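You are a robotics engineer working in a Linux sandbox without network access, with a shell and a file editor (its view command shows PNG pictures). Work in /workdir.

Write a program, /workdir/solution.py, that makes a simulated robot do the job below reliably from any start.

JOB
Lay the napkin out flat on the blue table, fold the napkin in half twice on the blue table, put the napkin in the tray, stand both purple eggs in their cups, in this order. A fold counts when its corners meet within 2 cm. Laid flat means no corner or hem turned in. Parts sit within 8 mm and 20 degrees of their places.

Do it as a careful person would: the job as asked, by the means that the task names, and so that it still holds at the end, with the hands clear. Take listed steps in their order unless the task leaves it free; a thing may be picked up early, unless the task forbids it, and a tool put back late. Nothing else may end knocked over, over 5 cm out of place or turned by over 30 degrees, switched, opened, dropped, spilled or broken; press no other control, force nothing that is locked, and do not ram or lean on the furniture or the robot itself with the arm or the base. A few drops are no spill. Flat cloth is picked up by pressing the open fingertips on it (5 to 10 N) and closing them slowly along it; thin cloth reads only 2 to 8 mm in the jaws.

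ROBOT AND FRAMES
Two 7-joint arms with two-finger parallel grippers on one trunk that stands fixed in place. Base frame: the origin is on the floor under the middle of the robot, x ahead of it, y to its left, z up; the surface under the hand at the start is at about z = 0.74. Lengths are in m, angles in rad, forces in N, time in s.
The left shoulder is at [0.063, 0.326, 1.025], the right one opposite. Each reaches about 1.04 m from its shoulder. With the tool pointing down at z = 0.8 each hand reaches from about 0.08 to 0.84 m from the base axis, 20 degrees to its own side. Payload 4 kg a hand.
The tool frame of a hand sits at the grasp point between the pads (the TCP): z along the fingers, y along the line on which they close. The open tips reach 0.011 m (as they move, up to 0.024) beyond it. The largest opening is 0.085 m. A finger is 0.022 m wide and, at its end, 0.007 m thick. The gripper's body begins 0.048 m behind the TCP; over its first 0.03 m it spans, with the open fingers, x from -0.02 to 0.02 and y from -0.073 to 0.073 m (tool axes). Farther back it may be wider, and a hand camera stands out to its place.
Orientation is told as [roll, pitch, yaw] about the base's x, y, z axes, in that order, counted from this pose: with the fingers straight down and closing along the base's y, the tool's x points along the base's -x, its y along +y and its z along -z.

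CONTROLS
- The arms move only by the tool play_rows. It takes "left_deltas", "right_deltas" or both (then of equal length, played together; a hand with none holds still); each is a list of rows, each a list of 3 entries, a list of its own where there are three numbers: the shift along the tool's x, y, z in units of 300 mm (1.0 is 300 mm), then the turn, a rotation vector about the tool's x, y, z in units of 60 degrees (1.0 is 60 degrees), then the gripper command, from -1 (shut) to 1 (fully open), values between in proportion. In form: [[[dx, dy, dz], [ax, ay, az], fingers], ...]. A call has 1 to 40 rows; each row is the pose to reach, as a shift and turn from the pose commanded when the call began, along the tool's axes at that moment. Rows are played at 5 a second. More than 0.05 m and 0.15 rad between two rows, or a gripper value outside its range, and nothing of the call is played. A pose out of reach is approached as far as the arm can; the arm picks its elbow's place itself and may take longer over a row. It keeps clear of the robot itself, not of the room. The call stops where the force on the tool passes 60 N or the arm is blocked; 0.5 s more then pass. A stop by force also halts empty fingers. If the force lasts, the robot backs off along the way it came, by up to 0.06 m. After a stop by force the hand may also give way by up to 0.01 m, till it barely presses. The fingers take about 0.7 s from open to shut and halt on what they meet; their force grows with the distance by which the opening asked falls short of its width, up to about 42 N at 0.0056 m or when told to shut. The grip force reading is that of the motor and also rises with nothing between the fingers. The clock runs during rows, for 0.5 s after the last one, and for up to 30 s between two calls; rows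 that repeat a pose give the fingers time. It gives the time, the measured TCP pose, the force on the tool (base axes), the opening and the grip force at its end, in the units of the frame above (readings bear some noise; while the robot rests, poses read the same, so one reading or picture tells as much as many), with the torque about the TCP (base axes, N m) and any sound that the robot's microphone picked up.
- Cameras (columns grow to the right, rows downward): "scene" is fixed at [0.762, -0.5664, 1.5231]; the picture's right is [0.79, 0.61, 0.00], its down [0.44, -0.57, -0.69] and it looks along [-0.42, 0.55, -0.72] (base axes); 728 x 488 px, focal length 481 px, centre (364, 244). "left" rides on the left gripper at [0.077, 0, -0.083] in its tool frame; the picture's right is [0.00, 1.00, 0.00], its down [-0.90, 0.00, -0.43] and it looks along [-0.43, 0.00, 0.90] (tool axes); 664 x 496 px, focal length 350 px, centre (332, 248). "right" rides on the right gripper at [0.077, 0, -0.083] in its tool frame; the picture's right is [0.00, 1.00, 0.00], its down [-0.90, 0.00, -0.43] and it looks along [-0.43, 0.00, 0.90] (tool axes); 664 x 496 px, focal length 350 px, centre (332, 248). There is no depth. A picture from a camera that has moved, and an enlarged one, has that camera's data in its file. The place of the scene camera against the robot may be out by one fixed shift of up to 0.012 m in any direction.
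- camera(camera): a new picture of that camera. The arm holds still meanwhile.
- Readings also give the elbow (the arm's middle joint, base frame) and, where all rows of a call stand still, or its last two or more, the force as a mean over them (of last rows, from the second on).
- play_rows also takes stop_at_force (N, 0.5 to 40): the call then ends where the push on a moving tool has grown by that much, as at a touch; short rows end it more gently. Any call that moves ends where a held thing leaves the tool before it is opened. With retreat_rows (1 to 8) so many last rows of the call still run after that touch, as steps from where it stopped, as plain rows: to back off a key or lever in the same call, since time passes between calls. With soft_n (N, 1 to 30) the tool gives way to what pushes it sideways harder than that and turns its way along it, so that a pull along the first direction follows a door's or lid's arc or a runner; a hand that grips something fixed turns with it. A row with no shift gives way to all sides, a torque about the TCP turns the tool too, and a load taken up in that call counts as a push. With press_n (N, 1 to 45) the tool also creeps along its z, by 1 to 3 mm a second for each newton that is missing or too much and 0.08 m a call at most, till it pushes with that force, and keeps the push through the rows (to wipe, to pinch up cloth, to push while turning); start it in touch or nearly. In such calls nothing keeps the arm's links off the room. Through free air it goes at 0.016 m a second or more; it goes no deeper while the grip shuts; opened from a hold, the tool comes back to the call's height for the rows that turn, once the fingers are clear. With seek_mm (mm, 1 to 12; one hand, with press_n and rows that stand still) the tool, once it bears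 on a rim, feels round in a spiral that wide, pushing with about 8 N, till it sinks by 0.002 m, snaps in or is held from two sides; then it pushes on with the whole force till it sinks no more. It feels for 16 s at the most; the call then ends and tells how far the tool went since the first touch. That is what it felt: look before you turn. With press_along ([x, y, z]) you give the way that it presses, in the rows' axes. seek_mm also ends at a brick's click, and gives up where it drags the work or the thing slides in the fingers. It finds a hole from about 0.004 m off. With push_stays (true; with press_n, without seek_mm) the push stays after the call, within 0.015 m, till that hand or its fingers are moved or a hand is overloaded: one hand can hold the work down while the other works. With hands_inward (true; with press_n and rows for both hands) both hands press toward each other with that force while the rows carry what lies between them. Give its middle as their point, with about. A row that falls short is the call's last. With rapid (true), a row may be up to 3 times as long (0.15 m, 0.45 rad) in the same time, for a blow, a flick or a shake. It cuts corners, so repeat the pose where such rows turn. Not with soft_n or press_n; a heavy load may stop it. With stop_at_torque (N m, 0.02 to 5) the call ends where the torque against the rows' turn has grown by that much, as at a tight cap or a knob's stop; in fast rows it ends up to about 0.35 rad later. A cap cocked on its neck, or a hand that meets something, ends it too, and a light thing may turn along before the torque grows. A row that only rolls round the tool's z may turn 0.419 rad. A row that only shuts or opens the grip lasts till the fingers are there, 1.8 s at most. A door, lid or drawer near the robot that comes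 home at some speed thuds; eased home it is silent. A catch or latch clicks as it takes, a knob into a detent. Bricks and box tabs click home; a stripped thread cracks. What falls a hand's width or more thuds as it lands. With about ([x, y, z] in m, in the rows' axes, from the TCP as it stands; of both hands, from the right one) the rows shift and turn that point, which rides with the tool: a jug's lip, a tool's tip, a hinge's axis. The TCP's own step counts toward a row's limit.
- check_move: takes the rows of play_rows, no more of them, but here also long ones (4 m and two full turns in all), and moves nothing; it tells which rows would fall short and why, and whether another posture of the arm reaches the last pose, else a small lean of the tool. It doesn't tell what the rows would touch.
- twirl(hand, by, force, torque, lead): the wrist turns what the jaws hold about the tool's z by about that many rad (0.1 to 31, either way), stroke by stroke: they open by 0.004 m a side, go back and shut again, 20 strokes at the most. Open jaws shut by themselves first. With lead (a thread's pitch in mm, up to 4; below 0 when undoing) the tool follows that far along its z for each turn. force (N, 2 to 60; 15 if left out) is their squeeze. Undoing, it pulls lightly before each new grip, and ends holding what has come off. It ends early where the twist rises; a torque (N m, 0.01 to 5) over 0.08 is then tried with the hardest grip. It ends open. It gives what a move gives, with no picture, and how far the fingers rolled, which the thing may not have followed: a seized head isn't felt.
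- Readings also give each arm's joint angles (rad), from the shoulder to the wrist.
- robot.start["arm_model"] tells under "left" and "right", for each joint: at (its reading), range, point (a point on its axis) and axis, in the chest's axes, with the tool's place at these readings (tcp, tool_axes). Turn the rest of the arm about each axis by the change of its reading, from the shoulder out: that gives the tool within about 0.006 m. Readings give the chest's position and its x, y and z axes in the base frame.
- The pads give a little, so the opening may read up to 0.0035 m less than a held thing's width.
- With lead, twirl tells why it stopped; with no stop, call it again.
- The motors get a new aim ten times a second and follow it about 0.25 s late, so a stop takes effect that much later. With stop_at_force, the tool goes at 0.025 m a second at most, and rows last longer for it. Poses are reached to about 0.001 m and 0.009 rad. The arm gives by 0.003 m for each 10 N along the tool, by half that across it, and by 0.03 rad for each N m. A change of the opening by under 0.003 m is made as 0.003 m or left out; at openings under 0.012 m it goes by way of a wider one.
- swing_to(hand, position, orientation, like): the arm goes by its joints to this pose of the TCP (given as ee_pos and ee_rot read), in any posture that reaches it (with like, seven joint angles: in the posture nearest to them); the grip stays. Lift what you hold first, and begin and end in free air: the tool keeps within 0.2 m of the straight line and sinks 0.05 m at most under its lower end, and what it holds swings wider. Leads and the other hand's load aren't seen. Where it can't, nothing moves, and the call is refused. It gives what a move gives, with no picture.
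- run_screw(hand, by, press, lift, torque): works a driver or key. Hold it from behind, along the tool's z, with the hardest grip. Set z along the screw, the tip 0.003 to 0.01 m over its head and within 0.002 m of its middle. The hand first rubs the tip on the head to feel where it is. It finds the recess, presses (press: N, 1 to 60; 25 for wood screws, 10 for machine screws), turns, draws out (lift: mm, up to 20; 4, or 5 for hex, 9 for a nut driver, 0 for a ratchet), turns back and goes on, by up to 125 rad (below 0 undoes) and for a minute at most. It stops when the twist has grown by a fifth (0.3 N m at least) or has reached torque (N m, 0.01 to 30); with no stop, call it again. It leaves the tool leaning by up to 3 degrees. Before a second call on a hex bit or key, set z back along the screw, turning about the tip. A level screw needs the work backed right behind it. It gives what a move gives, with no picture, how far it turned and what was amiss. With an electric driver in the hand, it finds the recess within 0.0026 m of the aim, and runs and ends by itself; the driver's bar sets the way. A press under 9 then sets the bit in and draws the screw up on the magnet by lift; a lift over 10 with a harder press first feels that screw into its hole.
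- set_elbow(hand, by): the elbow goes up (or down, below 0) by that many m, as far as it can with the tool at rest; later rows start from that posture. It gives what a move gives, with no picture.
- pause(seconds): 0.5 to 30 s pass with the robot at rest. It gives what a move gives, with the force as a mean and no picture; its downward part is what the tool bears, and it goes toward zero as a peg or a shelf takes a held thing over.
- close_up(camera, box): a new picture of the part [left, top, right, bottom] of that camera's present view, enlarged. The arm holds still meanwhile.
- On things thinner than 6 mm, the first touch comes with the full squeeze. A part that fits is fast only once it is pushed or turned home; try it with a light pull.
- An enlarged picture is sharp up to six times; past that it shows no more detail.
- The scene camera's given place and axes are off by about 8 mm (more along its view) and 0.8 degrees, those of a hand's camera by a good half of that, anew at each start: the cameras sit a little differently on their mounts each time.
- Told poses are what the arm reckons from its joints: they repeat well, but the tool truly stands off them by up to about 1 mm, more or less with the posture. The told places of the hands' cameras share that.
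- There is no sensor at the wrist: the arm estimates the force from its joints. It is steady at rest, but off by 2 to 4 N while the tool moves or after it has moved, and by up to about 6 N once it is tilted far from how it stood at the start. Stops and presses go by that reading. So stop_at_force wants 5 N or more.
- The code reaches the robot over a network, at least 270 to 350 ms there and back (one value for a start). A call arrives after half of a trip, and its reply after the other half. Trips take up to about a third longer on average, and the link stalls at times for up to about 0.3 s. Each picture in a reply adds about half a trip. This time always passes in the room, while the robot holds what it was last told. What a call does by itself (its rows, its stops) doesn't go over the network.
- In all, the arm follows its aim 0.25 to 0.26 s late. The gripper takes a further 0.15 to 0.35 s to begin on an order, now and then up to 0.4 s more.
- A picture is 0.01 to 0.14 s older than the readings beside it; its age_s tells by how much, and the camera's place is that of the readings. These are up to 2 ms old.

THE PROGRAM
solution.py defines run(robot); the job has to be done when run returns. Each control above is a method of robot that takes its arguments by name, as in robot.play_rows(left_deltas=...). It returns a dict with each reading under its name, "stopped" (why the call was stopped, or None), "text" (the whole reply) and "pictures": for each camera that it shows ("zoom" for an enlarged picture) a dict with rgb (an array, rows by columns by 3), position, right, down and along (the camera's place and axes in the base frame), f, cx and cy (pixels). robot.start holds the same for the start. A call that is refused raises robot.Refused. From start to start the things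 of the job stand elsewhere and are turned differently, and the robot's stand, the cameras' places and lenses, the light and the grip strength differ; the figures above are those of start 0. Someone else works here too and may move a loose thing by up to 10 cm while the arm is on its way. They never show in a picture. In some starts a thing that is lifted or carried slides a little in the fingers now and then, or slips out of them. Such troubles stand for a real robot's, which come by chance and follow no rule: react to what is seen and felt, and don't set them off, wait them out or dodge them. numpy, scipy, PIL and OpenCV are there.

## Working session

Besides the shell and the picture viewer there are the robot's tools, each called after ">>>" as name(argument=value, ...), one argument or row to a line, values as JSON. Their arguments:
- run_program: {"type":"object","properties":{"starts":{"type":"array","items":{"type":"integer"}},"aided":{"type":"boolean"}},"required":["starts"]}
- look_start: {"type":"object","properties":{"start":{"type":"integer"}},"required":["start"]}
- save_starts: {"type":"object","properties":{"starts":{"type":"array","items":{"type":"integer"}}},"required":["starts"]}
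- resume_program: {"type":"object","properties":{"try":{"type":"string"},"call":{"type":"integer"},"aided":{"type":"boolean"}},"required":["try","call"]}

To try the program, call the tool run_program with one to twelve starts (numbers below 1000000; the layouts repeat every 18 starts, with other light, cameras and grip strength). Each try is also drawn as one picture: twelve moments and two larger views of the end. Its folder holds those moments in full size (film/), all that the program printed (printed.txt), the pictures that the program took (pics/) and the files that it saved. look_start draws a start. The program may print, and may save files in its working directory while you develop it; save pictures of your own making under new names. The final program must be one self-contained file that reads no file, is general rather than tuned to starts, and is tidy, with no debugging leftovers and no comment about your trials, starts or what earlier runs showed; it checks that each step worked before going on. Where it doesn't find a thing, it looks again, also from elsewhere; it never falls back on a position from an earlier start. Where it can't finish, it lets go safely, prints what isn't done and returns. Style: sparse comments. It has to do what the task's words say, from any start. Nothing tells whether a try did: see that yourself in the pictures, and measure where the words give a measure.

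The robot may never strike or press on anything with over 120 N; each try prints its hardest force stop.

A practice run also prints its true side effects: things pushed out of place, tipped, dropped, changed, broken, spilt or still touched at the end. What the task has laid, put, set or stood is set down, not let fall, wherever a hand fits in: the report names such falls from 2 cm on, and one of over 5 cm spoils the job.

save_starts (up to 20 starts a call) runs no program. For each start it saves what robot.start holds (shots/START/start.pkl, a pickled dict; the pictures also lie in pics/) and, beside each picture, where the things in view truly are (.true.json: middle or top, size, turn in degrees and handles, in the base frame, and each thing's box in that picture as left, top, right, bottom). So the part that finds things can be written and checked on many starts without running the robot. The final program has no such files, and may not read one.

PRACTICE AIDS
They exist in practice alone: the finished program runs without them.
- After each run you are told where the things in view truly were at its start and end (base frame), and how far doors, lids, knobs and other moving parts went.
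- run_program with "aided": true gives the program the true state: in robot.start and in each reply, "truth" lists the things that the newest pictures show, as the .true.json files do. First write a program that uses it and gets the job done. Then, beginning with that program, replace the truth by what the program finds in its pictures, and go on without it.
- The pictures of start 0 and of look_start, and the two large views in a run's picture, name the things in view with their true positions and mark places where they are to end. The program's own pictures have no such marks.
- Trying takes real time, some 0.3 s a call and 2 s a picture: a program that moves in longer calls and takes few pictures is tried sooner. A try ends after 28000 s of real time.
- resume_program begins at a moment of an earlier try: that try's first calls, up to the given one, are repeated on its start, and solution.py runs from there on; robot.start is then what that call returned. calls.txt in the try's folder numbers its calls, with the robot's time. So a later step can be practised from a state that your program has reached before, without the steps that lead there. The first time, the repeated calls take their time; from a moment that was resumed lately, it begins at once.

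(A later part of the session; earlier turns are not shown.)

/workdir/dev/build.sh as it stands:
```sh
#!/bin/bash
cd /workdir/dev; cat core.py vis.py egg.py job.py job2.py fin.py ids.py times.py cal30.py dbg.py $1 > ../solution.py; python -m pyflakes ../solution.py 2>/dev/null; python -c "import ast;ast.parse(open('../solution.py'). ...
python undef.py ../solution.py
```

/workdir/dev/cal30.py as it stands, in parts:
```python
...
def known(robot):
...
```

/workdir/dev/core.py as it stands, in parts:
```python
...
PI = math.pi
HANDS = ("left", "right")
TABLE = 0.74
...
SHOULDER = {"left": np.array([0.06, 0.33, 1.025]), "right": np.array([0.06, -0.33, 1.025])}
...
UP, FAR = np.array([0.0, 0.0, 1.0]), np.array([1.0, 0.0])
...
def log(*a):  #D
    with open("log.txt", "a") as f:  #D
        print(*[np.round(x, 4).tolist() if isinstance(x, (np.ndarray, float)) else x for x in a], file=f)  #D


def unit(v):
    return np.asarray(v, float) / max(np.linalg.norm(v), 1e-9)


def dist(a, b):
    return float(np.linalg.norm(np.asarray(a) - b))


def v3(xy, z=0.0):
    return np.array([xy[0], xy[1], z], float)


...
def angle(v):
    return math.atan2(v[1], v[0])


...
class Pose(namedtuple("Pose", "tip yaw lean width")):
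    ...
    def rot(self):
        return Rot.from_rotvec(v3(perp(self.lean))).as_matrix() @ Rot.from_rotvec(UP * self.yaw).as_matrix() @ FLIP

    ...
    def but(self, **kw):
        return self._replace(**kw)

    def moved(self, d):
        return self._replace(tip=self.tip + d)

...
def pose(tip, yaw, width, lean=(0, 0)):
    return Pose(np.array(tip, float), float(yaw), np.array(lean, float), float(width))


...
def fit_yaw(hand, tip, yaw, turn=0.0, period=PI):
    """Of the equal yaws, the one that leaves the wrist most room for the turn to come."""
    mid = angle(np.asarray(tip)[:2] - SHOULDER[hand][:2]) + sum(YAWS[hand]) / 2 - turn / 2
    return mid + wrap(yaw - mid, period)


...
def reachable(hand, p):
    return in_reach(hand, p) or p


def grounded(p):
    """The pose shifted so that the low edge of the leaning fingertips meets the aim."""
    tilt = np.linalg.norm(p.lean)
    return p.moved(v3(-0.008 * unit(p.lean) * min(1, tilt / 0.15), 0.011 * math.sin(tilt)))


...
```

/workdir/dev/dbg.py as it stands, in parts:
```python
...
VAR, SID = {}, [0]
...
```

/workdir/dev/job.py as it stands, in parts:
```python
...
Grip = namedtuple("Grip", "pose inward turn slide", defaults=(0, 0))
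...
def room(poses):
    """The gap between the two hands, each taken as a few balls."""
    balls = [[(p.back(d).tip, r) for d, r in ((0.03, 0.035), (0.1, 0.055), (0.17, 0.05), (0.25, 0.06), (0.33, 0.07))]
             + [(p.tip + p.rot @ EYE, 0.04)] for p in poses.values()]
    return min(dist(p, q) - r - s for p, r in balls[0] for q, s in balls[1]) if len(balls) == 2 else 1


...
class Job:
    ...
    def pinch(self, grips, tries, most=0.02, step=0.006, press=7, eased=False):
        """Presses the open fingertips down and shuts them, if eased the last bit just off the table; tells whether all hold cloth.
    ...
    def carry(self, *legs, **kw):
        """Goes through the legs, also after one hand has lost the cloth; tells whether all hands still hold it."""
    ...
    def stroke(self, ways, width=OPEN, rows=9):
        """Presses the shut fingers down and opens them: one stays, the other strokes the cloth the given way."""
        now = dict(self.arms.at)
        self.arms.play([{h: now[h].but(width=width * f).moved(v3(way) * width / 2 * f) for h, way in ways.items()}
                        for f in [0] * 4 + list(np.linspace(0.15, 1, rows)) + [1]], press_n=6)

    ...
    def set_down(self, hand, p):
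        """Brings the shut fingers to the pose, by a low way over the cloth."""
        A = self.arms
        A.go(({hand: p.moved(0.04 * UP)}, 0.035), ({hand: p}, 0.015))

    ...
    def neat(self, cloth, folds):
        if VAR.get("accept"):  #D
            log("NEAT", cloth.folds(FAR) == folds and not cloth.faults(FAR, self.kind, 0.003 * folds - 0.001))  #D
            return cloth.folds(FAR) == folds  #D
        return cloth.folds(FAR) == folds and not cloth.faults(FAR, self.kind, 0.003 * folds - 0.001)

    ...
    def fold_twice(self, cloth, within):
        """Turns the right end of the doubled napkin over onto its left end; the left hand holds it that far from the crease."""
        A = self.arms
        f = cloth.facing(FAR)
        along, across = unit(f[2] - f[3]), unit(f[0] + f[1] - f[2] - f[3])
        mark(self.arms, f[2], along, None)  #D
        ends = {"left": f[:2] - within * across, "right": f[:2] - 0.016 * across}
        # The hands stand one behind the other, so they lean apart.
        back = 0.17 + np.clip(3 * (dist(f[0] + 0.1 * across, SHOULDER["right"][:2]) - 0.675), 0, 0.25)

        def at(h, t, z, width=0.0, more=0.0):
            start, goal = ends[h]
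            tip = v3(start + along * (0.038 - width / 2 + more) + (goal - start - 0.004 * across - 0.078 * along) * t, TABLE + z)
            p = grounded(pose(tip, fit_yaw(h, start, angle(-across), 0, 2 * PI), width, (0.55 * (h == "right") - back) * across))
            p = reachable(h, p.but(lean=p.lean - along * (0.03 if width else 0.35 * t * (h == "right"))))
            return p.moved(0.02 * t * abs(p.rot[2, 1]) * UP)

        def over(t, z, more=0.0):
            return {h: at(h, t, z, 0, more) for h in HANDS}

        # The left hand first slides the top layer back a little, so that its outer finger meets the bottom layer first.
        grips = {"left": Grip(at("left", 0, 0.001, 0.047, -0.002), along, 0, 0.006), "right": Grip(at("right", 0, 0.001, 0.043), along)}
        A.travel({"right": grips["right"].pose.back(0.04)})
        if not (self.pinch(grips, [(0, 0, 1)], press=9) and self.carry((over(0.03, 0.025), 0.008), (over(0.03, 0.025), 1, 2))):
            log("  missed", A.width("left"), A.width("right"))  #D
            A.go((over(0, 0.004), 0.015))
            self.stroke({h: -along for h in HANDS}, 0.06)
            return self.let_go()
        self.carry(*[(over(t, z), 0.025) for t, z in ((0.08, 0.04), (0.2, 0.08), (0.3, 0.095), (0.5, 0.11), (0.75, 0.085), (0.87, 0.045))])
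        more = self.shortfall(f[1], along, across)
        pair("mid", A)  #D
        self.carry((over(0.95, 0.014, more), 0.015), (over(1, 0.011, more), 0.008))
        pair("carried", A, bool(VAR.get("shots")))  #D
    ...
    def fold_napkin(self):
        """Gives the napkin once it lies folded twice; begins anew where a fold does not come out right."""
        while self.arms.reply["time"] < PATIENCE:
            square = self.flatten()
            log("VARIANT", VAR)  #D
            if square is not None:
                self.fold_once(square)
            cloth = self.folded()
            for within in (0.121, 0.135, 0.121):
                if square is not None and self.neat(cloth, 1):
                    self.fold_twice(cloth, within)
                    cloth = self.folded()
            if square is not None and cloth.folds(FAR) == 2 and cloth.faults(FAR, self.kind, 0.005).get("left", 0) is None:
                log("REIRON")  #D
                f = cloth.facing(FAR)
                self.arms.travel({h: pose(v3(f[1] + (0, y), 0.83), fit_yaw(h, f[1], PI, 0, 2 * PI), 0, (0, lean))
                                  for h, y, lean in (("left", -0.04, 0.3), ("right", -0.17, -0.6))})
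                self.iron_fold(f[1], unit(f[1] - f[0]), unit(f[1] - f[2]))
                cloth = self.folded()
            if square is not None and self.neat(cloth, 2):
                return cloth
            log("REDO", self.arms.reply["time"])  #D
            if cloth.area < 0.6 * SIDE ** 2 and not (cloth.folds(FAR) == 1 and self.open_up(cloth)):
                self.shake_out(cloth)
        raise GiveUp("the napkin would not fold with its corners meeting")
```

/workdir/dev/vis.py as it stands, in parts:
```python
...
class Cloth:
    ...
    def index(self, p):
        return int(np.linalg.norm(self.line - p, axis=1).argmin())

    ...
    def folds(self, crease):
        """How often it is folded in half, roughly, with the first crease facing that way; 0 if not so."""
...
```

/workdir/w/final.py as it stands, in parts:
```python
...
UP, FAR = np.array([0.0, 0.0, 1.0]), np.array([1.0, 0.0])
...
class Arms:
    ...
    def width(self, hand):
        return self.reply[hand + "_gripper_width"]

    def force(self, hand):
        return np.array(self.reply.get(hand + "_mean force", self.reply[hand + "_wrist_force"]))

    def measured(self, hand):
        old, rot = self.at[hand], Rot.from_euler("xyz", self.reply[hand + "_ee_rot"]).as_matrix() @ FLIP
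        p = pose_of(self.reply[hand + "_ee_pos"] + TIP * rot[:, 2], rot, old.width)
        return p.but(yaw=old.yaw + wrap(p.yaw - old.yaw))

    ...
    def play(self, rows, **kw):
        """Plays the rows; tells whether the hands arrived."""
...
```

>>> run_program(
  starts=[27,25,35],
  aided=true,
)

```text
start 27: the program ran to its end; ended at 41 s after 9 calls; force stops 0; side effects: none; picture: runs/084_start27/film.png
truly, at the start (base frame, m): napkin middle [0.484, 0.236, 0.755], its own corners [[0.448, 0.221, 0.741], [0.393, 0.289, 0.745], [0.506, 0.329, 0.741], [0.594, 0.114, 0.741]], 32% lying open; blue table top [0.547, 0.398, 0.74], turned 90.0 degrees; breakfast tray top [0.402, -0.08, 0.745], turned -90.0 degrees; purple egg middle [0.264, -0.277, 0.761], turned 26.0 degrees; purple egg middle [0.595, -0.292, 0.761], turned 42.0 degrees; double egg cup middle [0.525, -0.08, 0.76], turned 90.0 degrees; tray middle [0.402, -0.08, 0.75], turned -90.0 degrees; green iced cake middle [0.367, 0.6, 0.752], turned -175.0 degrees; drying stand middle [0.437, -0.265, 0.747], turned -180.0 degrees; pink cake box right back ear middle [0.488, 0.692, 0.741], turned to 0.0 degrees (shut 90.0, open 0.0); pink cake box right lid wing middle [0.574, 0.702, 0.741], turned to 0.0 degrees (shut 90.0, open 0.0); pink cake box right side middle [0.4, 0.692, 0.741], turned to 0.0 degrees (shut 90.0, open 0.0); pink cake box right front ear middle [0.31, 0.692, 0.741], turned to -0.0 degrees (shut 90.0, open 0.0); pink cake box lid middle [0.572, 0.8, 0.741], turned to -0.0 degrees (shut 90.0, open 0.0); pink cake box back wall middle [0.489, 0.8, 0.741], turned to -0.0 degrees (shut 90.0, open 0.0); pink cake box lid flap middle [0.65, 0.8,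 0.741], turned to 0.0 degrees (shut 90.0, open 0.0)
truly, at the end (base frame, m): napkin middle [0.484, 0.236, 0.755], its own corners [[0.448, 0.221, 0.741], [0.393, 0.289, 0.745], [0.506, 0.329, 0.741], [0.594, 0.114, 0.741]], 32% lying open; blue table top [0.547, 0.398, 0.74], turned 90.0 degrees; breakfast tray top [0.402, -0.08, 0.745], turned -90.0 degrees; purple egg middle [0.264, -0.277, 0.761], turned 26.0 degrees; purple egg middle [0.595, -0.292, 0.761], turned 42.0 degrees; double egg cup middle [0.525, -0.08, 0.76], turned 90.0 degrees; tray middle [0.402, -0.08, 0.75], turned -90.0 degrees; drying stand middle [0.437, -0.265, 0.747], turned -180.0 degrees
truly, parts that move: pink cake box right back ear turns from 90 (shut) to 0 (open) degrees: 0 at the start, 0 to 0 on the way, 0 at the end; pink cake box right lid wing turns from 90 (shut) to 0 (open) degrees: 0 at the start, 0 to 0 on the way, 0 at the end; pink cake box right side turns from 90 (shut) to 0 (open) degrees: 0 at the start, 0 to 0 on the way, 0 at the end; pink cake box right front ear turns from 90 (shut) to 0 (open) degrees: -0 at the start, -0 to -0 on the way, -0 at the end; pink cake box lid turns from 90 (shut) to 0 (open) degrees: -0 at the start, -0 to -0 on the way, -0 at the end; pink cake box back wall turns from 90 (shut) to 0 (open) degrees: -0 at the start, -0 to -0 on the way, -0 at the end; pink cake box lid flap turns from 90 (shut) to 0 (open) degrees: 0 at the start, 0 to 0 on the way, 0 at the end; pink cake box front wall turns from 90 (shut) to 0 (open) degrees: -0 at the start, -0 to -0 on the way, -0 at the end

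start 25: the program ran to its end; ended at 41 s after 9 calls; force stops 0; side effects: none; picture: runs/084_start25/film.png
truly, at the start (base frame, m): napkin middle [0.612, 0.094, 0.756], its own corners [[0.587, 0.067, 0.741], [0.505, 0.114, 0.745], [0.572, 0.199, 0.743], [0.76, 0.044, 0.741]], 32% lying open; blue table top [0.647, 0.248, 0.74], turned 90.0 degrees; breakfast tray top [0.502, -0.23, 0.745], turned -90.0 degrees; purple egg middle [0.47, -0.421, 0.761], turned -141.0 degrees; purple egg middle [0.656, -0.428, 0.775], turned 85.0 degrees; tray middle [0.502, -0.23, 0.75], turned -90.0 degrees; double egg cup middle [0.625, -0.23, 0.76], turned 90.0 degrees; drying stand middle [0.622, -0.425, 0.747], turned 175.0 degrees; green iced cake middle [0.467, 0.45, 0.752], turned -175.0 degrees
truly, at the end (base frame, m): napkin middle [0.612, 0.094, 0.756], its own corners [[0.587, 0.067, 0.741], [0.505, 0.114, 0.745], [0.572, 0.199, 0.743], [0.76, 0.044, 0.741]], 32% lying open; blue table top [0.647, 0.248, 0.74], turned 90.0 degrees; breakfast tray top [0.502, -0.23, 0.745], turned -90.0 degrees; purple egg middle [0.47, -0.421, 0.761], turned -141.0 degrees; purple egg middle [0.656, -0.428, 0.775], turned 85.0 degrees; tray middle [0.502, -0.23, 0.75], turned -90.0 degrees; double egg cup middle [0.625, -0.23, 0.76], turned 90.0 degrees; drying stand middle [0.622, -0.425, 0.747], turned 175.0 degrees
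truly, parts that move: pink cake box right front ear turns from 90 (shut) to 0 (open) degrees: -0 at the start, -0 to -0 on the way, -0 at the end; pink cake box right side turns from 90 (shut) to 0 (open) degrees: 0 at the start, 0 to 0 on the way, 0 at the end; pink cake box right back ear turns from 90 (shut) to 0 (open) degrees: 0 at the start, 0 to 0 on the way, 0 at the end; pink cake box right lid wing turns from 90 (shut) to 0 (open) degrees: 0 at the start, 0 to 0 on the way, 0 at the end; pink cake box back wall turns from 90 (shut) to 0 (open) degrees: -0 at the start, -0 to -0 on the way, -0 at the end; pink cake box front wall turns from 90 (shut) to 0 (open) degrees: -0 at the start, -0 to -0 on the way, -0 at the end; pink cake box wall top turns from 90 (shut) to 0 (open) degrees: -0 at the start, -0 to -0 on the way, -0 at the end; pink cake box inner wall turns from 90 (shut) to 0 (open) degrees: 0 at the start, 0 to 0 on the way, 0 at the end

start 35: the program ran to its end; ended at 42 s after 9 calls; force stops 0; side effects: none; picture: runs/084_start35/film.png
truly, at the start (base frame, m): napkin middle [0.564, 0.164, 0.757], its own corners [[0.535, 0.14, 0.741], [0.455, 0.169, 0.751], [0.535, 0.283, 0.741], [0.733, 0.122, 0.741]], 34% lying open; blue table top [0.697, 0.248, 0.74], turned 90.0 degrees; breakfast tray top [0.552, -0.23, 0.745], turned -90.0 degrees; purple egg middle [0.463, -0.431, 0.761], turned -137.0 degrees; purple egg middle [0.654, -0.402, 0.775], turned 89.0 degrees; tray middle [0.552, -0.23, 0.75], turned -90.0 degrees; green iced cake middle [0.517, 0.45, 0.752], turned -175.0 degrees; drying stand middle [0.62, -0.402, 0.747], turned 179.0 degrees; double egg cup middle [0.675, -0.23, 0.76], turned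 90.0 degrees
truly, at the end (base frame, m): napkin middle [0.564, 0.164, 0.757], its own corners [[0.535, 0.14, 0.741], [0.455, 0.169, 0.751], [0.535, 0.283, 0.741], [0.733, 0.122, 0.741]], 34% lying open; blue table top [0.697, 0.248, 0.74], turned 90.0 degrees; breakfast tray top [0.552, -0.23, 0.745], turned -90.0 degrees; purple egg middle [0.463, -0.431, 0.761], turned -137.0 degrees; purple egg middle [0.654, -0.402, 0.775], turned 89.0 degrees; tray middle [0.552, -0.23, 0.75], turned -90.0 degrees; double egg cup middle [0.675, -0.23, 0.76], turned 90.0 degrees; drying stand middle [0.62, -0.402, 0.747], turned 179.0 degrees
truly, parts that move: pink cake box right front ear turns from 90 (shut) to 0 (open) degrees: -0 at the start, -0 to -0 on the way, -0 at the end; pink cake box right side turns from 90 (shut) to 0 (open) degrees: 0 at the start, 0 to 0 on the way, 0 at the end; pink cake box right lid wing turns from 90 (shut) to 0 (open) degrees: 0 at the start, 0 to 0 on the way, 0 at the end; pink cake box front wall turns from 90 (shut) to 0 (open) degrees: -0 at the start, -0 to -0 on the way, -0 at the end; pink cake box inner wall turns from 90 (shut) to 0 (open) degrees: 0 at the start, 0 to 0 on the way, 0 at the end
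```

```bash
cd /workdir; for r in runs/084*; do echo == $r; grep -vE "calib|swing|^tray" $r/log.txt | cut -c1-400; done
```

```text
== runs/084_start25
start 25
iron ('left', [-0.4, 1.6, -0.7], [-0.8, 1.9, -0.6]) ('right', [0.6, -0.0, 0.3], [0.8, 0.0, 0.5])
  slow ('left', [-0.7, 0.1, -0.1], [-0.7, 0.1, -0.1]) ('right', [1.0, -0.5, -0.5], [1.0, -0.5, -0.5])
  along ('left', [0.4, 1.0, -1.3], [0.4, 1.0, -1.3]) ('right', [1.0, -0.4, -0.5], [1.0, -0.4, -0.5])
iron ('left', [0.4, 0.6, 0.3], [0.3, 0.4, 0.5]) ('right', [-0.1, -0.9, -3.1], [-0.2, -0.9, -3.0])
  slow ('left', [-0.6, -0.9, 0.5], [-0.6, -0.9, 0.5]) ('right', [-0.4, -1.6, -2.1], [-0.4, -1.6, -2.1])
  along ('left', [0.1, 0.9, -0.3], [0.1, 0.9, -0.3]) ('right', [-0.4, -1.6, -2.1], [-0.4, -1.6, -2.1])
pinch ('left', [0.2, -0.7, -0.0], [0.5, -0.7, 0.1]) ('right', [-1.2, -0.0, -0.2], [-1.5, 0.0, 0.1])
['stopped', 'text', 'time', 'left_ee_pos', 'left_ee_rot', 'left_wrist_force', 'left_mean force', 'left_moment', 'left_gripper_width', 'left_grasp_force', 'left_joint angles', 'left_elbow', 'right_ee_pos', 'right_ee_rot', 'right_wrist_force', 'right_mean force', 'right_moment', 'right_gripper_width', 'right_grasp_force', 'right_joint angles', 'right_elbow', "left joints allow a turn about the tool'
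== runs/084_start27
start 27
iron ('left', [-1.5, -0.3, 1.2], [-1.6, -0.3, 1.4]) ('right', [-0.3, -0.4, 2.1], [-0.4, -0.2, 2.6])
  slow ('left', [-1.1, 0.1, 1.4], [-1.1, 0.1, 1.4]) ('right', [-0.2, -1.4, -0.4], [-0.2, -1.4, -0.4])
  along ('left', [0.0, -0.7, -0.1], [0.0, -0.7, -0.1]) ('right', [-0.2, -1.4, -0.3], [-0.2, -1.4, -0.3])
iron ('left', [-1.6, -0.1, -0.2], [-1.9, -0.1, 0.0]) ('right', [0.8, -1.1, 0.8], [0.7, -1.2, 0.9])
  slow ('left', [-1.4, -0.1, 0.0], [-1.4, -0.1, 0.0]) ('right', [-0.1, -1.2, 2.7], [-0.1, -1.2, 2.7])
  along ('left', [-1.7, -0.4, -0.5], [-1.7, -0.4, -0.5]) ('right', [0.0, -1.2, 2.7], [0.0, -1.2, 2.7])
pinch ('left', [-0.6, 1.1, 0.0], [-0.7, 1.3, 0.4]) ('right', [-0.4, -1.8, -1.1], [-0.4, -2.1, -1.3])
['stopped', 'text', 'time', 'left_ee_pos', 'left_ee_rot', 'left_wrist_force', 'left_mean force', 'left_moment', 'left_gripper_width', 'left_grasp_force', 'left_joint angles', 'left_elbow', 'right_ee_pos', 'right_ee_rot', 'right_wrist_force', 'right_mean force', 'right_moment', 'right_gripper_width', 'right_grasp_force', 'right_joint angles', 'right_elbow', "left joints allow a turn about the tool'
== runs/084_start35
start 35
iron ('left', [-0.6, 1.0, -0.5], [-0.6, 1.0, -0.2]) ('right', [-1.4, -0.6, -0.2], [-1.9, -0.2, -0.3])
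  slow ('left', [2.0, -0.7, -0.1], [2.0, -0.7, -0.1]) ('right', [0.7, -2.1, 0.9], [0.7, -2.1, 0.9])
  along ('left', [0.5, -1.1, -2.0], [0.5, -1.1, -2.0]) ('right', [0.7, -2.1, 0.9], [0.7, -2.1, 0.9])
iron ('left', [0.8, 0.8, -0.3], [0.7, 1.2, -0.3]) ('right', [-0.7, -1.2, 0.6], [-1.2, -1.2, 0.5])
  slow ('left', [-1.3, 0.3, 0.5], [-1.3, 0.3, 0.5]) ('right', [-1.3, -2.9, -1.6], [-1.3, -2.9, -1.6])
  along ('left', [0.3, -2.2, -1.9], [0.3, -2.2, -1.9]) ('right', [-1.4, -2.9, -1.8], [-1.4, -2.9, -1.8])
pinch ('left', [-0.9, 0.3, 0.6], [-1.2, 0.2, 0.8]) ('right', [-0.8, -1.0, 1.6], [-0.9, -0.6, 2.0])
['stopped', 'text', 'time', 'left_ee_pos', 'left_ee_rot', 'left_wrist_force', 'left_mean force', 'left_moment', 'left_gripper_width', 'left_grasp_force', 'left_joint angles', 'left_elbow', 'right_ee_pos', 'right_ee_rot', 'right_wrist_force', 'right_mean force', 'right_moment', 'right_gripper_width', 'right_grasp_force', 'right_joint angles', 'right_elbow', "left joints allow a turn about the tool'
```

```bash
cd /workdir/dev; for v in v78 v79 v80 v81 v82; do echo "--- $v"; sed -n '/def iron(/,/^$/p' job_$v.py | cut -c1-190; grep -n -E "self.iron|for near|for within" job_$v.py | cut -c1-200; done; cd ..; for r in runs/07[6-9]* runs/08[0-3]*; do echo -n "$(basename $r) "; awk '/@carried/{c=$0} /@opened/{o=$0} /@look/{l=$0} /^FOLD/{if ($4<0.35 && !d){print c, "|", l, "| gap", $6; d=1}} END{if(!d) print ""}' $r/log.txt | sed -E 's/ +/ /g; s/\[0\.[0-9, .]*\]//g; s/\[\]//' ; done | cut -c1-190 | grep carried
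```

```text
--- v78
521:            for within in (0.058, 0.07, 0.045):
--- v79
525:            for within in (0.121, 0.135, 0.121):
--- v80
529:            for within in (0.121, 0.135, 0.121):
--- v81
    def iron(self, point, way):
        """The right hand holds the cloth down while the left one strokes it that way, out over the point."""
        A = self.arms
        behind, lean = (0.125, 0.6) if VAR["iron"] else (0.145, 0.85)
        pin = grounded(pose(v3(point - behind * way, TABLE + 0.003), A.at["right"].yaw, 0, -lean * way))
        self.set_down("right", pin)
        A.play([{"right": A.at["right"]}] * 5, press_n=11, press_along=(-UP @ pin.rot).tolist(), push_stays=True)
        log("  pinned", A.at["right"].tip - pin.tip, A.force("right"))  #D
        if VAR["iron"]:
            start = grounded(pose(v3(point - 0.055 * way, TABLE + 0.003), A.at["left"].yaw, 0, 0.3 * way))
            self.set_down("left", start)
            now = A.at["left"]
            A.play([{"left": now.moved(v3(way) * d)} for d in [0] * 4 + list(np.arange(1, 13) * 0.006)], press_n=4, press_along=(-UP @ now.rot).tolist())
            log("  ironed", A.at["left"].tip - start.tip, A.force("left"), A.force("right"))  #D
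            A.go(({h: A.at[h].moved(0.045 * UP) for h in HANDS}, 0.02))
        else:
            self.sweep({"left": pose(v3(point - 0.06 * way, TABLE + 0.004), A.at["left"].yaw, 0)}, way, 0.05)
            log("  ironed", A.force("left"), A.force("right"))  #D
            A.go(({"right": A.at["right"].moved(0.045 * UP)}, 0.02))
        log("  off", *[A.measured(h).tip - A.at[h].tip for h in HANDS])  #D

510:            self.iron(ends[h][1] + SIGN[h] * 0.008 * across, along)
557:            for within in (0.121, 0.135, 0.121):
--- v82
    def iron(self, point, way):
        """The right hand holds the cloth down while the left one strokes it that way, out over the point."""
        A = self.arms
        pin, start = (grounded(pose(v3(point - behind * way, TABLE + 0.002), A.at[h].yaw, 0, lean * way))
                      for h, behind, lean in (("right", 0.15, -0.6), ("left", 0.08, 0.3)))
        self.set_down("right", pin)
        A.play([{"right": A.at["right"]}] * 4, press_n=11, press_along=(-UP @ pin.rot).tolist(), push_stays=True)
        self.set_down("left", start)
        A.play([{"left": A.at["left"].moved(v3(way) * d)} for d in [0] * 2 + list(np.arange(14) * 0.0072)], press_n=4, press_along=(-UP @ start.rot).tolist())
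        A.go(({h: A.at[h].moved(0.045 * UP) for h in HANDS}, 0.025))

503:        for near in (0.024, 0.108, 0.157):
504:            self.iron(f[1] - near * across, along)
549:            for within in (0.121, 0.135, 0.121):
076_start18  @carried [-35,-34,25] [-36,-4,6] B [6,-1,1] [6,7,-13]  | @look [6,-30,7] [-16,-3,18] B [6,-1,1] [6,6,-15]  | gap 36
076_start19  @carried [-29,-11,32] [-39,-5,13] B [4,0,0] [6,-1,-1]  | @look [4,-4,14] [-22,-5,19] B [5,0,0] [7,-2,-1]  | gap 32
076_start20  @carried [-31,-34,27] [-38,-6,8] B [4,-1,0] [5,6,-14]  | @look [8,-28,6] [-1,-5,14] B [4,-1,0] [6,6,-14]  | gap 30
076_start21  @carried [-45,14,30] [-50,12,17] B [4,-2,0] [6,-1,0]  | @look [-4,16,10] [-20,14,22] B [8,-2,0] [11,-1,-2]  | gap 33
076_start23  @carried [-8,-1,20] [-44,-26,19] B [0,-1,-2] [1,0,-4]  | @look [1,0,6] [-15,-15,26] B [0,-1,-2] [1,0,-5]  | gap 34
076_start28  @carried [-45,-7,32] [-63,-10,11] B [5,-1,0] [5,-1,0]  | @look [-6,2,8] [-19,2,20] B [5,-1,0] [5,0,-1]  | gap 28
076_start31  @carried [-13,-24,13] [-35,-21,40] B [1,-1,0] [5,5,-13]  | @look [-10,-20,2] [-14,-2,19] B [4,-1,0] [8,5,-13]  | gap 25
077_start30  @carried [-3,-8,29] [-20,-10,19] B [2,-1,0] [2,-1,-1]  | @look [10,-6,2] [-4,-16,21] B [2,0,0] [3,0,-1]  | gap 28
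077_start33  @carried [-15,-10,37] [-44,-14,4] B [4,2,0] [1,0,0]  | @look [28,-13,10] [4,-6,24] B [3,2,0] [1,0,0]  | gap 33
077_start34  @carried [-30,-18,18] [-21,-30,23] B [-8,5,0] [-8,7,1]  | @look [-28,-15,19] [-12,-25,21] B [-6,5,0] [-6,8,-4]  | gap 37
077_start35  @carried [-31,-13,31] [-39,-34,2] B [-1,-7,0] [0,-9,0]  | @look [-26,-7,30] [-52,-33,6] B [1,-6,0] [2,-7,0]  | gap 62
077_start36  @carried [-39,0,15] [-45,-7,12] B [-1,-1,0] [1,0,0]  | @look [1,1,12] [-14,0,17] B [-1,-1,0] [1,0,-1]  | gap 22
077_start37  @carried [-24,-33,37] [-26,-18,27] B [-1,0,0] [-1,1,0]  | @look [18,-27,22] [-16,-10,5] B [-1,0,0] [-1,1,0]  | gap 42
077_start38  @carried [-14,-27,19] [-40,-8,7] B [2,0,0] [3,1,0]  | @look [-13,-28,1] [-21,-6,27] B [2,0,0] [3,1,0]  | gap 37
077_start39  @carried [-46,-6,7] [-59,-21,24] B [2,1,0] [1,2,0]  | @look [3,-6,20] [-71,-19,24] B [2,2,0] [1,2,0]  | gap 78
077_start40  @carried [-38,-32,17] [-45,-23,9] B [-2,2,0] [-1,2,1]  | @look [1,-22,16] [-11,-16,24] B [-2,2,0] [-1,2,1]  | gap 31
077_start41  @carried [-29,-13,20] [-31,-14,9] B [4,-1,0] [5,-1,0]  | @look [-1,-15,19] [-22,-9,8] B [4,-1,-1] [5,0,-2]  | gap 28
078_start20  @carried [-53,-22,39] [-48,-25,35] B [0,1,0] [2,1,-2]  | @look [29,-53,0] [10,-47,3] B [-1,7,0] [-1,6,-1]  | gap 75
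078_start23  @carried [-14,-22,35] [-37,-43,3] B [-3,4,0] [-3,5,-3]  | @look [18,-11,6] [17,-30,15] B [-3,3,0] [-3,4,-5]  | gap 38
078_start26  @carried [-51,-31,25] [-47,-32,17] B [1,5,0] [2,5,1]  | @look [26,-24,0] [15,-20,13] B [-3,6,0] [-2,5,-1]  | gap 39
078_start30  @carried [-35,-12,21] [-44,-24,22] B [-3,-2,0] [-3,-2,-2]  | @look [35,-5,0] [37,-16,1] B [-4,-2,0] [-4,-1,-4]  | gap 41
078_start33  @carried [-67,-25,11] [-57,-56,9] B [4,-1,0] [5,1,-1]  | @look [21,-14,3] [7,-16,12] B [1,-2,0] [2,0,-1]  | gap 34
078_start34  @carried [-42,-29,7] [-39,-24,4] B [-4,0,0] [-3,1,-1]  | @look [24,-18,4] [31,-23,9] B [-5,7,0] [-5,8,0]  | gap 40
078_start35  @carried [-48,-33,27] [-40,-33,45] B [2,0,0] [2,0,0]  | @look [21,-12,3] [15,-8,6] B [14,-3,0] [14,-1,-1]  | gap 25
078_start36  @carried [-50,-19,15] [-53,-40,19] B [-2,3,0] [-3,3,-1]  | @look [12,-6,1] [23,-15,-1] B [-5,5,-2] [-6,5,-5]  | gap 35
078_start37  @carried [-43,-22,15] [-35,-30,17] B [1,-1,1] [1,0,0]  | @look [57,-14,0] [53,-22,15] B [3,3,-1] [3,4,-4]  | gap 63
078_start39  @carried [4,-27,27] [-69,-99,1] B [-5,8,1] [0,10,-1]  | @look [19,-22,1] [-45,-105,0] B [-12,13,2] [-6,17,0]  | gap 114
079_start20  @carried [-48,-13,9] [-52,-74,26] B [-6,1,0] [-6,2,-1]  | @look [29,-12,0] [-72,-88,3] B [-11,2,0] [-10,5,-5]  | gap 126
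079_start26  @carried [-43,-8,13] [-33,-32,10] B [-2,2,0] [-1,3,0]  | @look [29,-5,0] [33,-22,2] B [-4,5,0] [-2,6,0]  | gap 42
079_start27  @carried [-34,-5,15] [-49,-25,39] B [3,-5,0] [3,-4,0]  | @look [13,-13,1] [3,-4,1] B [-1,-2,0] [-1,-1,-1]  | gap 18
079_start28  @carried [-57,-11,14] [-50,-42,12] B [-1,-3,0] [0,-3,0]  | @look [30,-1,0] [13,-2,15] B [-3,-1,0] [-3,-1,0]  | gap 32
079_start30  @carried [-52,-20,11] [-46,-18,16] B [3,2,0] [4,2,-1]  | @look [32,-16,2] [13,-9,4] B [0,3,0] [2,3,-3]  | gap 38
079_start33  @carried [-36,-33,22] [-53,-58,8] B [0,0,0] [0,0,0]  | @look [36,-21,14] [-34,-38,9] B [-1,0,0] [0,-1,0]  | gap 72
079_start34  @carried [-42,-27,34] [-33,-14,24] B [2,3,0] [2,3,0]  | @look [13,-18,4] [-4,-6,3] B [-2,4,-1] [-2,3,-1]  | gap 28
079_start35  @carried [-35,-11,25] [-126,-125,18] B [-5,3,0] [-5,2,0]  | @look [33,8,0] [-114,-119,6] B [29,-6,0] [30,-7,0]  | gap 194
079_start36  @carried [-39,-25,38] [-55,-16,4] B [-2,2,0] [-4,3,1]  | @look [14,-7,0] [7,-4,16] B [-6,1,0] [-8,3,1]  | gap 18
079_start37  @carried [-39,-34,40] [-41,-44,39] B [-6,3,-1] [-6,4,-1]  | @look [45,-9,0] [32,-6,0] B [-6,3,-2] [-5,3,-3]  | gap 46
079_start39  @carried [-48,-9,5] [-67,-93,2] B [-5,1,0] [-5,1,1]  | @look [36,-4,0] [-64,-95,3] B [-4,1,0] [-4,0,0]  | gap 135
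080_start20  @carried [-58,-8,31] [-67,-14,14] B [3,-1,0] [3,-1,0]  | @look [4,-7,0] [-5,-1,6] B [-1,0,0] [0,2,-6]  | gap 13
080_start26  @carried [-65,-5,10] [-65,-1,7] B [1,0,0] [1,-1,1]  | @look [-3,6,9] [-9,10,7] B [-1,-2,0] [-1,-1,-2]  | gap 18
080_start27  @carried [-45,-4,25] [-58,-16,10] B [-4,0,0] [-4,1,3]  | @look [25,1,6] [27,-4,7] B [-9,6,0] [-8,7,-2]  | gap 28
080_start28  @carried [-15,-29,34] [-67,-15,4] B [2,0,0] [3,-1,0]  | @look [16,-5,0] [3,-1,4] B [-1,0,0] [0,0,-5]  | gap 17
080_start29  @carried [-19,-23,36] [-53,-13,17] B [1,4,0] [0,2,0]  | @look [15,9,0] [19,8,12] B [2,3,0] [1,2,0]  | gap 27
080_start30  @carried [-62,-26,31] [-51,-46,33] B [-3,1,0] [-6,2,0]  | @look [-3,2,4] [-8,2,8] B [-7,0,0] [-8,1,0]  | gap 11
080_start33  @carried [-25,-7,30] [-20,-2,6] B [-2,1,0] [-2,2,0]  | @look [14,-6,5] [-18,1,1] B [-6,2,0] [-6,2,0]  | gap 33
080_start34  @carried [-55,-13,35] [-53,-12,30] B [1,-1,0] [0,0,-1]  | @look [5,3,1] [-7,4,5] B [-2,-1,-1] [-2,0,-5]  | gap 13
080_start36  @carried [-13,-7,34] [-25,-15,30] B [-1,-2,0] [-1,-1,-1]  | @look [25,6,0] [24,2,1] B [-4,-1,0] [-4,0,-5]  | gap 32
080_start37  @carried [-22,-10,39] [-69,-18,19] B [4,-2,0] [6,-2,0]  | @look [3,1,1] [-5,-3,5] B [2,-3,-1] [3,-3,-3]  | gap 10
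080_start39  @carried [-46,-2,21] [-43,1,3] B [-5,0,0] [-5,1,0]  | @look [52,2,4] [39,1,6] B [0,0,0] [0,1,0]  | gap 52
081_start20  @carried [-41,6,30] [-102,-63,21] B [-1,-3,0] [1,-3,1]  | @look [-6,9,4] [-115,-51,2] B [0,-2,0] [2,-2,0]  | gap 126
081_start22  @carried [-22,10,10] [-57,-17,16] B [-6,-2,5] [-2,-2,-1]  | @look [-9,11,5] [-10,0,12] B [-6,1,0] [-3,2,-2]  | gap 16
081_start25  @carried [-58,-11,15] [-27,-8,12] B [4,-1,-1] [5,0,-2]  | @look [13,-4,0] [-11,9,1] B [34,-4,-2] [35,-3,-6]  | gap 27
081_start26  @carried [-29,-29,27] [-47,-17,33] B [1,0,0] [2,0,1]  | @look [-15,-11,2] [-5,20,4] B [-1,1,0] [2,4,-5]  | gap 33
081_start27  @carried [-68,-17,30] [-71,-17,12] B [1,-1,0] [2,-1,-1]  | @look [2,7,2] [1,4,4] B [7,0,0] [9,2,-8]  | gap 11
081_start28  @carried [-43,-13,38] [-52,-15,28] B [-1,1,-1] [-1,1,-1]  | @look [1,2,2] [-15,8,4] B [-1,3,-5] [0,3,-7]  | gap 17
081_start29  @carried [-58,-9,7] [-61,-8,19] B [0,0,0] [1,0,-7]  | @look [-1,0,7] [-1,3,7] B [1,1,0] [2,1,-11]  | gap 9
081_start30  @carried [-29,-27,50] [-49,-27,27] B [-1,0,0] [-2,0,0]  | @look [17,-8,0] [9,-9,5] B [-5,-1,0] [-6,-2,-2]  | gap 19
081_start33  @carried [-33,-10,36] [-61,-26,11] B [0,-2,0] [1,-2,0]  | @look [29,-3,2] [-29,-2,17] B [23,-5,0] [25,-5,0]  | gap 60
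081_start36  @carried [-48,-9,19] [-51,-7,4] B [-9,0,0] [-8,0,0]  | @look [30,5,5] [27,2,5] B [-12,1,0] [-12,1,0]  | gap 32
081_start37  @carried [-39,-30,53] [-50,-23,26] B [7,-2,-1] [9,-2,-1]  | @look [11,-2,0] [4,2,0] B [12,-3,-2] [14,-2,-3]  | gap 12
081_start39  @carried [-46,2,24] [-60,-2,5] B [-2,-2,0] [-2,-3,0]  | @look [3,3,2] [0,6,6] B [0,0,0] [0,-1,-2]  | gap 8
082_start20  @carried [-75,-7,22] [-81,-19,25] B [15,-3,0] [15,-3,-1]  | @look [3,1,3] [-2,0,7] B [21,-4,0] [24,-2,-11]  | gap 8
082_start25  @carried [-65,5,10] [-73,-3,4] B [14,-7,0] [15,-7,1]  | @look [-7,12,2] [2,0,5] B [8,-4,0] [9,-4,-3]  | gap 15
082_start26  @carried [-30,-42,38] [-73,-37,17] B [5,3,0] [6,3,1]  | @look [1,-6,4] [-13,0,11] B [7,4,0] [8,3,1]  | gap 17
082_start27  @carried [-57,0,21] [-68,-9,27] B [8,-3,0] [8,-4,0]  | @look [-4,-1,3] [-6,0,3] B [8,-4,0] [10,-3,-4]  | gap 7
082_start28  @carried [-76,-9,20] [-83,-6,0] B [10,-2,0] [11,-2,0]  | @look [-3,10,-1] [-11,11,9] B [11,-4,-3] [14,-2,-4]  | gap 18
082_start29  @carried [-54,-7,21] [-60,-7,13] B [3,2,-1] [4,2,-3]  | @look [-7,3,9] [-8,-2,9] B [10,3,-1] [15,3,-4]  | gap 13
082_start30  @carried [-36,-44,8] [-37,-16,48] B [7,-1,0] [8,-1,-3]  | @look [-31,-29,1] [-19,8,2] B [7,-1,0] [12,-1,-4]  | gap 44
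082_start33  @carried [-60,-2,33] [-84,-28,12] B [17,-9,0] [19,-8,0]  | @look [11,-12,10] [-32,-51,6] B [68,-22,0] [80,-28,-1]  | gap 61
082_start34  @carried [-76,-11,4] [-73,-20,11] B [15,4,0] [15,3,0]  | @look [-8,-4,11] [-6,-6,10] B [9,4,0] [10,5,-5]  | gap 14
082_start36  @carried [-59,-7,30] [-70,-19,27] B [2,2,0] [2,1,0]  | @look [-5,2,1] [-22,5,5] B [0,3,0] [1,2,0]  | gap 23
082_start37  @carried [-50,-19,43] [-71,-11,10] B [8,-1,0] [8,0,-2]  | @look [-1,5,0] [-8,7,4] B [11,-1,0] [12,1,-8]  | gap 16
082_start39  @carried [-51,0,18] [-67,-23,27] B [0,-2,0] [1,-1,-1]  | @look [3,-3,3] [5,-4,5] B [3,-1,-1] [5,0,-1]  | gap 9
083_start43  @carried [-56,-10,18] [-61,-8,9] B [10,1,0] [11,0,-1]  | @look [3,2,2] [1,5,15] B [102,-5,-1] [104,-5,-2]  | gap 16
083_start44  @carried [-18,-2,21] [-39,-8,22] B [11,-8,0] [13,-8,-1]  | @look [11,-2,6] [6,1,10] B [4,-2,0] [7,-2,-1]  | gap 15
083_start45  @carried [-38,-23,35] [-62,-14,4] B [3,4,0] [5,4,0]  | @look [2,-2,1] [-1,2,15] B [139,-58,0] [143,-60,-1]  | gap 16
083_start46  @carried [-51,-17,37] [-77,-50,10] B [2,5,0] [4,5,0]  | @look [2,-5,1] [3,-6,2] B [1,7,0] [3,7,0]  | gap 7
083_start47  @carried [-33,-4,25] [-35,1,22] B [10,0,0] [11,4,-5]  | @look [5,0,9] [0,2,8] B [17,-2,0] [18,3,-10]  | gap 10
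083_start48  @carried [-73,-16,44] [-80,-16,17] B [-2,-3,0] [-1,-4,0]  | @look [32,0,0] [25,-3,2] B [13,-13,0] [15,-12,-7]  | gap 33
083_start49  @carried [-60,-7,39] [-137,-154,18] B [8,-4,0] [8,-3,-1]  | @look [27,-13,12] [-57,-149,2] B [10,-2,0] [17,3,-8]  | gap 161
083_start50  @carried [-57,-14,26] [-86,-52,22] B [8,-2,0] [11,-2,0]  | @look [0,11,3] [-17,-56,14] B [11,-1,0] [14,0,-4]  | gap 70
083_start51  @carried [-56,0,10] [-57,2,8] B [3,-2,-1] [3,-2,-4]  | @look [0,4,4] [-4,5,5] B [3,-2,-1] [3,-2,-4]  | gap 8
083_start52  @carried [-18,-51,6] [-56,-6,7] B [9,0,0] [9,3,-3]  | @look [-18,-45,0] [3,0,9] B [9,0,1] [8,4,-6]  | gap 51
083_start53  @carried [-38,-8,37] [-33,-1,22] B [18,-5,0] [18,-5,-1]  | @look [8,-7,0] [-5,2,8] B [109,-56,0] [113,-53,-7]  | gap 18
```

```bash
cd /workdir/dev; cp job.py job_v83.py; cp job2.py job2_v83.py; cp vis.py vis_v83.py; cat > t46.py <<'E'
exec(open('core.py').read()); exec(open('vis.py').read()); exec(open('egg.py').read()); exec(open('job.py').read())
for tx, ty in ((0.402,-0.08),(0.402,-0.28),(0.552,-0.08),(0.552,-0.23),(0.552,-0.28),(0.48,-0.18)):
    edge = tx-0.204; y = ty+0.345; far = max(edge+0.05,0.295)+0.177
    f = np.array([[far,y-0.177],[far,y+0.177],[far-0.177,y+0.177],[far-0.177,y-0.177]])
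    along, across = unit(f[2] - f[3]), unit(f[0] + f[1] - f[2] - f[3])
    for within, b0, tot in ((0.121,0.17,0.55),(0.149,0.06,0.44),(0.149,0.0,0.38),(0.149,0.0,0.44)):
        ends = {"left": f[:2] - within * across, "right": f[:2] - 0.016 * across}
        back = b0 + np.clip(3 * (dist(f[0] + 0.1 * across, SHOULDER["right"][:2]) - 0.675), 0, 0.25)
        def at(h, t, z, width=0.0, more=0.0):
            start, goal = ends[h]
            tip = v3(start + along * (0.038 - width / 2 + more) + (goal - start - 0.004 * across - 0.078 * along) * t, TABLE + z)
            p = grounded(pose(tip, fit_yaw(h, start, angle(-across), 0, 2 * PI), width, (tot * (h == "right") - back) * across))
            p = reachable(h, p.but(lean=p.lean - along * (0.03 if width else 0.35 * t * (h == "right"))))
            return p.moved(0.02 * t * abs(p.rot[2, 1]) * UP)
        print(tx, ty, within, round(back,2), [round(1000*room({h: at(h,t,z) for h in HANDS})) for t,z in ((0,0),(0.3,0.095),(0.5,.11),(0.75,.085),(1,0.01))], np.round(at("right",0,0).lean,2), np.round(at("right",1,0.01).lean,2))
E
python t46.py
```

```text
0.402 -0.08 0.121 0.17 [-23, -25, -25, -20, -12] [0.38 0.  ] [ 0.23 -0.63]
0.402 -0.08 0.149 0.06 [-5, -8, -9, -5, 0] [0.38 0.  ] [ 0.23 -0.63]
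0.402 -0.08 0.149 0.0 [-9, -12, -12, -9, -3] [0.38 0.  ] [ 0.23 -0.63]
0.402 -0.08 0.149 0.0 [-4, -8, -8, -4, 1] [0.44 0.  ] [ 0.27 -0.67]
0.402 -0.28 0.121 0.17 [-23, -22, -21, -19, -16] [0.38 0.  ] [ 0.38 -0.35]
0.402 -0.28 0.149 0.06 [-5, -5, -4, -2, 0] [0.38 0.  ] [ 0.38 -0.35]
0.402 -0.28 0.149 0.0 [-9, -9, -8, -6, -4] [0.38 0.  ] [ 0.38 -0.35]
0.402 -0.28 0.149 0.0 [-4, -3, -2, -1, 1] [0.44 0.  ] [ 0.44 -0.35]
0.552 -0.08 0.121 0.38 [-17, -21, -19, -13, -4] [ 0.14 -0.03] [-0.05 -0.68]
0.552 -0.08 0.149 0.27 [-6, -10, -9, -5, 3] [ 0.14 -0.03] [-0.05 -0.68]
0.552 -0.08 0.149 0.21 [-14, -18, -17, -11, -3] [ 0.14 -0.03] [-0.05 -0.68]
0.552 -0.08 0.149 0.21 [-11, -15, -13, -7, 1] [ 0.18 -0.05] [-0.01 -0.72]
0.552 -0.23 0.121 0.17 [-23, -25, -27, -24, -19] [0.38 0.  ] [ 0.25 -0.51]
0.552 -0.23 0.149 0.06 [-5, -8, -10, -8, -5] [0.38 0.  ] [ 0.25 -0.51]
0.552 -0.23 0.149 0.0 [-9, -12, -14, -12, -8] [0.38 0.  ] [ 0.25 -0.51]
0.552 -0.23 0.149 0.0 [-4, -10, -11, -9, -5] [0.44 0.  ] [ 0.27 -0.55]
0.552 -0.28 0.121 0.17 [-23, -22, -23, -22, -19] [0.38 0.  ] [ 0.3  -0.44]
0.552 -0.28 0.149 0.06 [-5, -5, -6, -6, -4] [0.38 0.  ] [ 0.3  -0.44]
0.552 -0.28 0.149 0.0 [-9, -9, -10, -9, -7] [0.38 0.  ] [ 0.3  -0.44]
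0.552 -0.28 0.149 0.0 [-4, -5, -7, -6, -4] [0.44 0.  ] [ 0.33 -0.48]
0.48 -0.18 0.121 0.17 [-23, -22, -22, -21, -17] [0.38 0.  ] [ 0.3  -0.47]
0.48 -0.18 0.149 0.06 [-5, -5, -5, -5, -2] [0.38 0.  ] [ 0.3  -0.47]
0.48 -0.18 0.149 0.0 [-9, -9, -9, -9, -6] [0.38 0.  ] [ 0.3  -0.47]
0.48 -0.18 0.149 0.0 [-4, -3, -5, -4, -2] [0.44 0.  ] [ 0.34 -0.51]
```

```bash
cd /workdir/dev; python - <<'E'
s=open('job.py').read()
def rep(a,b):
    global s
    assert s.count(a)==1,(s.count(a),a)
    s=s.replace(a,b)
rep('''        pin, start = (grounded(pose(v3(point - behind * way, TABLE + 0.002), A.at[h].yaw, 0, lean * way))
                      for h, behind, lean in (("right", 0.15, -0.6), ("left", 0.08, 0.3)))
        self.set_down("right", pin)
        A.play([{"right": A.at["right"]}] * 4, press_n=11, press_along=(-UP @ pin.rot).tolist(), push_stays=True)
        self.set_down("left", start)
        A.play([{"left": A.at["left"].moved(v3(way) * d)} for d in [0] * 2 + list(np.arange(14) * 0.0072)], press_n=4, press_along=(-UP @ start.rot).tolist())
''','''        pin, start = (grounded(pose(v3(point - behind * way, TABLE + z), A.at[h].yaw, 0, lean * way))
                      for h, behind, z, lean in (("right", 0.14, 0.002, -0.55), ("left", 0.078, 0.005, 0.3)))
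        self.set_down("right", pin)
        A.play([{"right": A.at["right"]}] * 4, press_n=16, press_along=(-UP @ pin.rot).tolist(), push_stays=True)
        log("  pinned", np.rint(1000 * (A.at["right"].tip - pin.tip)), np.round(A.force("right"), 1), A.width("right"))  #D
        self.set_down("left", start)
        A.play([{"left": A.at["left"].moved(v3(way) * d)} for d in [0] * 3 + list(np.arange(16) * 0.0065)], press_n=4, press_along=(-UP @ start.rot).tolist())
        log("  ironed", np.rint(1000 * (A.at["left"].tip - start.tip)), np.round(A.force("left"), 1), np.round(A.force("right"), 1), np.rint(1000 * (A.measured("right").tip - pin.tip)))  #D
''')
rep("for near in (0.024, 0.108, 0.157):","for near in (0.024, 0.1, 0.157):")
rep("back = 0.17 + np.clip(","back = np.clip(")
rep("(0.55 * (h == \"right\") - back) * across","(0.38 * (h == \"right\") - back) * across")
rep('''        if not (self.pinch(grips, [(0, 0, 1)], press=9) and self.carry((over(0.03, 0.025), 0.008), (over(0.03, 0.025), 1, 2))):
''','''        held = self.pinch(grips, [(0, 0, 1)], press=9)
        if A.width("left") < 0.0027:
            self.stroke({"left": -along}, 0.05)
            held = self.pinch({"left": Grip(at("left", 0, 0.001, 0.047, 0.004), along)}, [(0, 0, 1)], press=9)
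        if not (held and self.carry((over(0.03, 0.025), 0.008), (over(0.03, 0.025), 1, 2))):
''')
rep("for within in (0.121, 0.135, 0.121):","for within in (0.149, 0.135, 0.149):")
i=s.index('            if square is not None and cloth.folds(FAR) == 2 and cloth.faults'); j=s.index('            if square is not None and self.neat(cloth, 2):')
s=s[:i]+s[j:]
open('job.py','w').write(s)
E
cat > m10.py <<'E'


def main(robot):
    J, A, sid = known(robot)
    VAR.update(limit=190, accept=1, shots=1)
    J.shake_out = J.open_up = lambda *cloth: 1 / 0
    try:
        J.fold_napkin()
    except ZeroDivisionError:
        pass
E
./build.sh m10.py; cd ..; for r in runs/08[0-2]*; do echo -n "$(basename $r): $(grep -m1 -B3 '^VARIANT' $r/log.txt | grep -oE '^overview [0-9.]+' | tail -1)  "; done
```

```text
undefined: {}
080_start20: overview 107.4  080_start26: overview 145.3  080_start27: overview 207.8  080_start28: overview 105.7  080_start29: overview 147.1  080_start30: overview 245.4  080_start33: overview 147.7  080_start34: overview 158.6  080_start35:   080_start36: overview 82.9  080_start37: overview 105.1  080_start39: overview 169.4  081_start20: overview 229.9  081_start22: overview 353.5  081_start25: overview 107.7  081_start26: overview 266.3  081_start27: overview 107.7  081_start28: overview 104.7  081_start29: overview 196.1  081_start30: overview 143.1  081_start33: overview 148.9  081_start36: overview 192.5  081_start37: overview 104.0  081_start39: overview 106.8  082_start20: overview 109.6  082_start25: overview 166.5  082_start26: overview 139.8  082_start27: overview 108.5  082_start28: overview 106.7  082_start29: overview 180.6  082_start30: overview 205.9  082_start33: overview 151.6  082_start34: overview 217.7  082_start36: overview 84.9  082_start37: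 overview 200.8  082_start39: overview 166.4  
```

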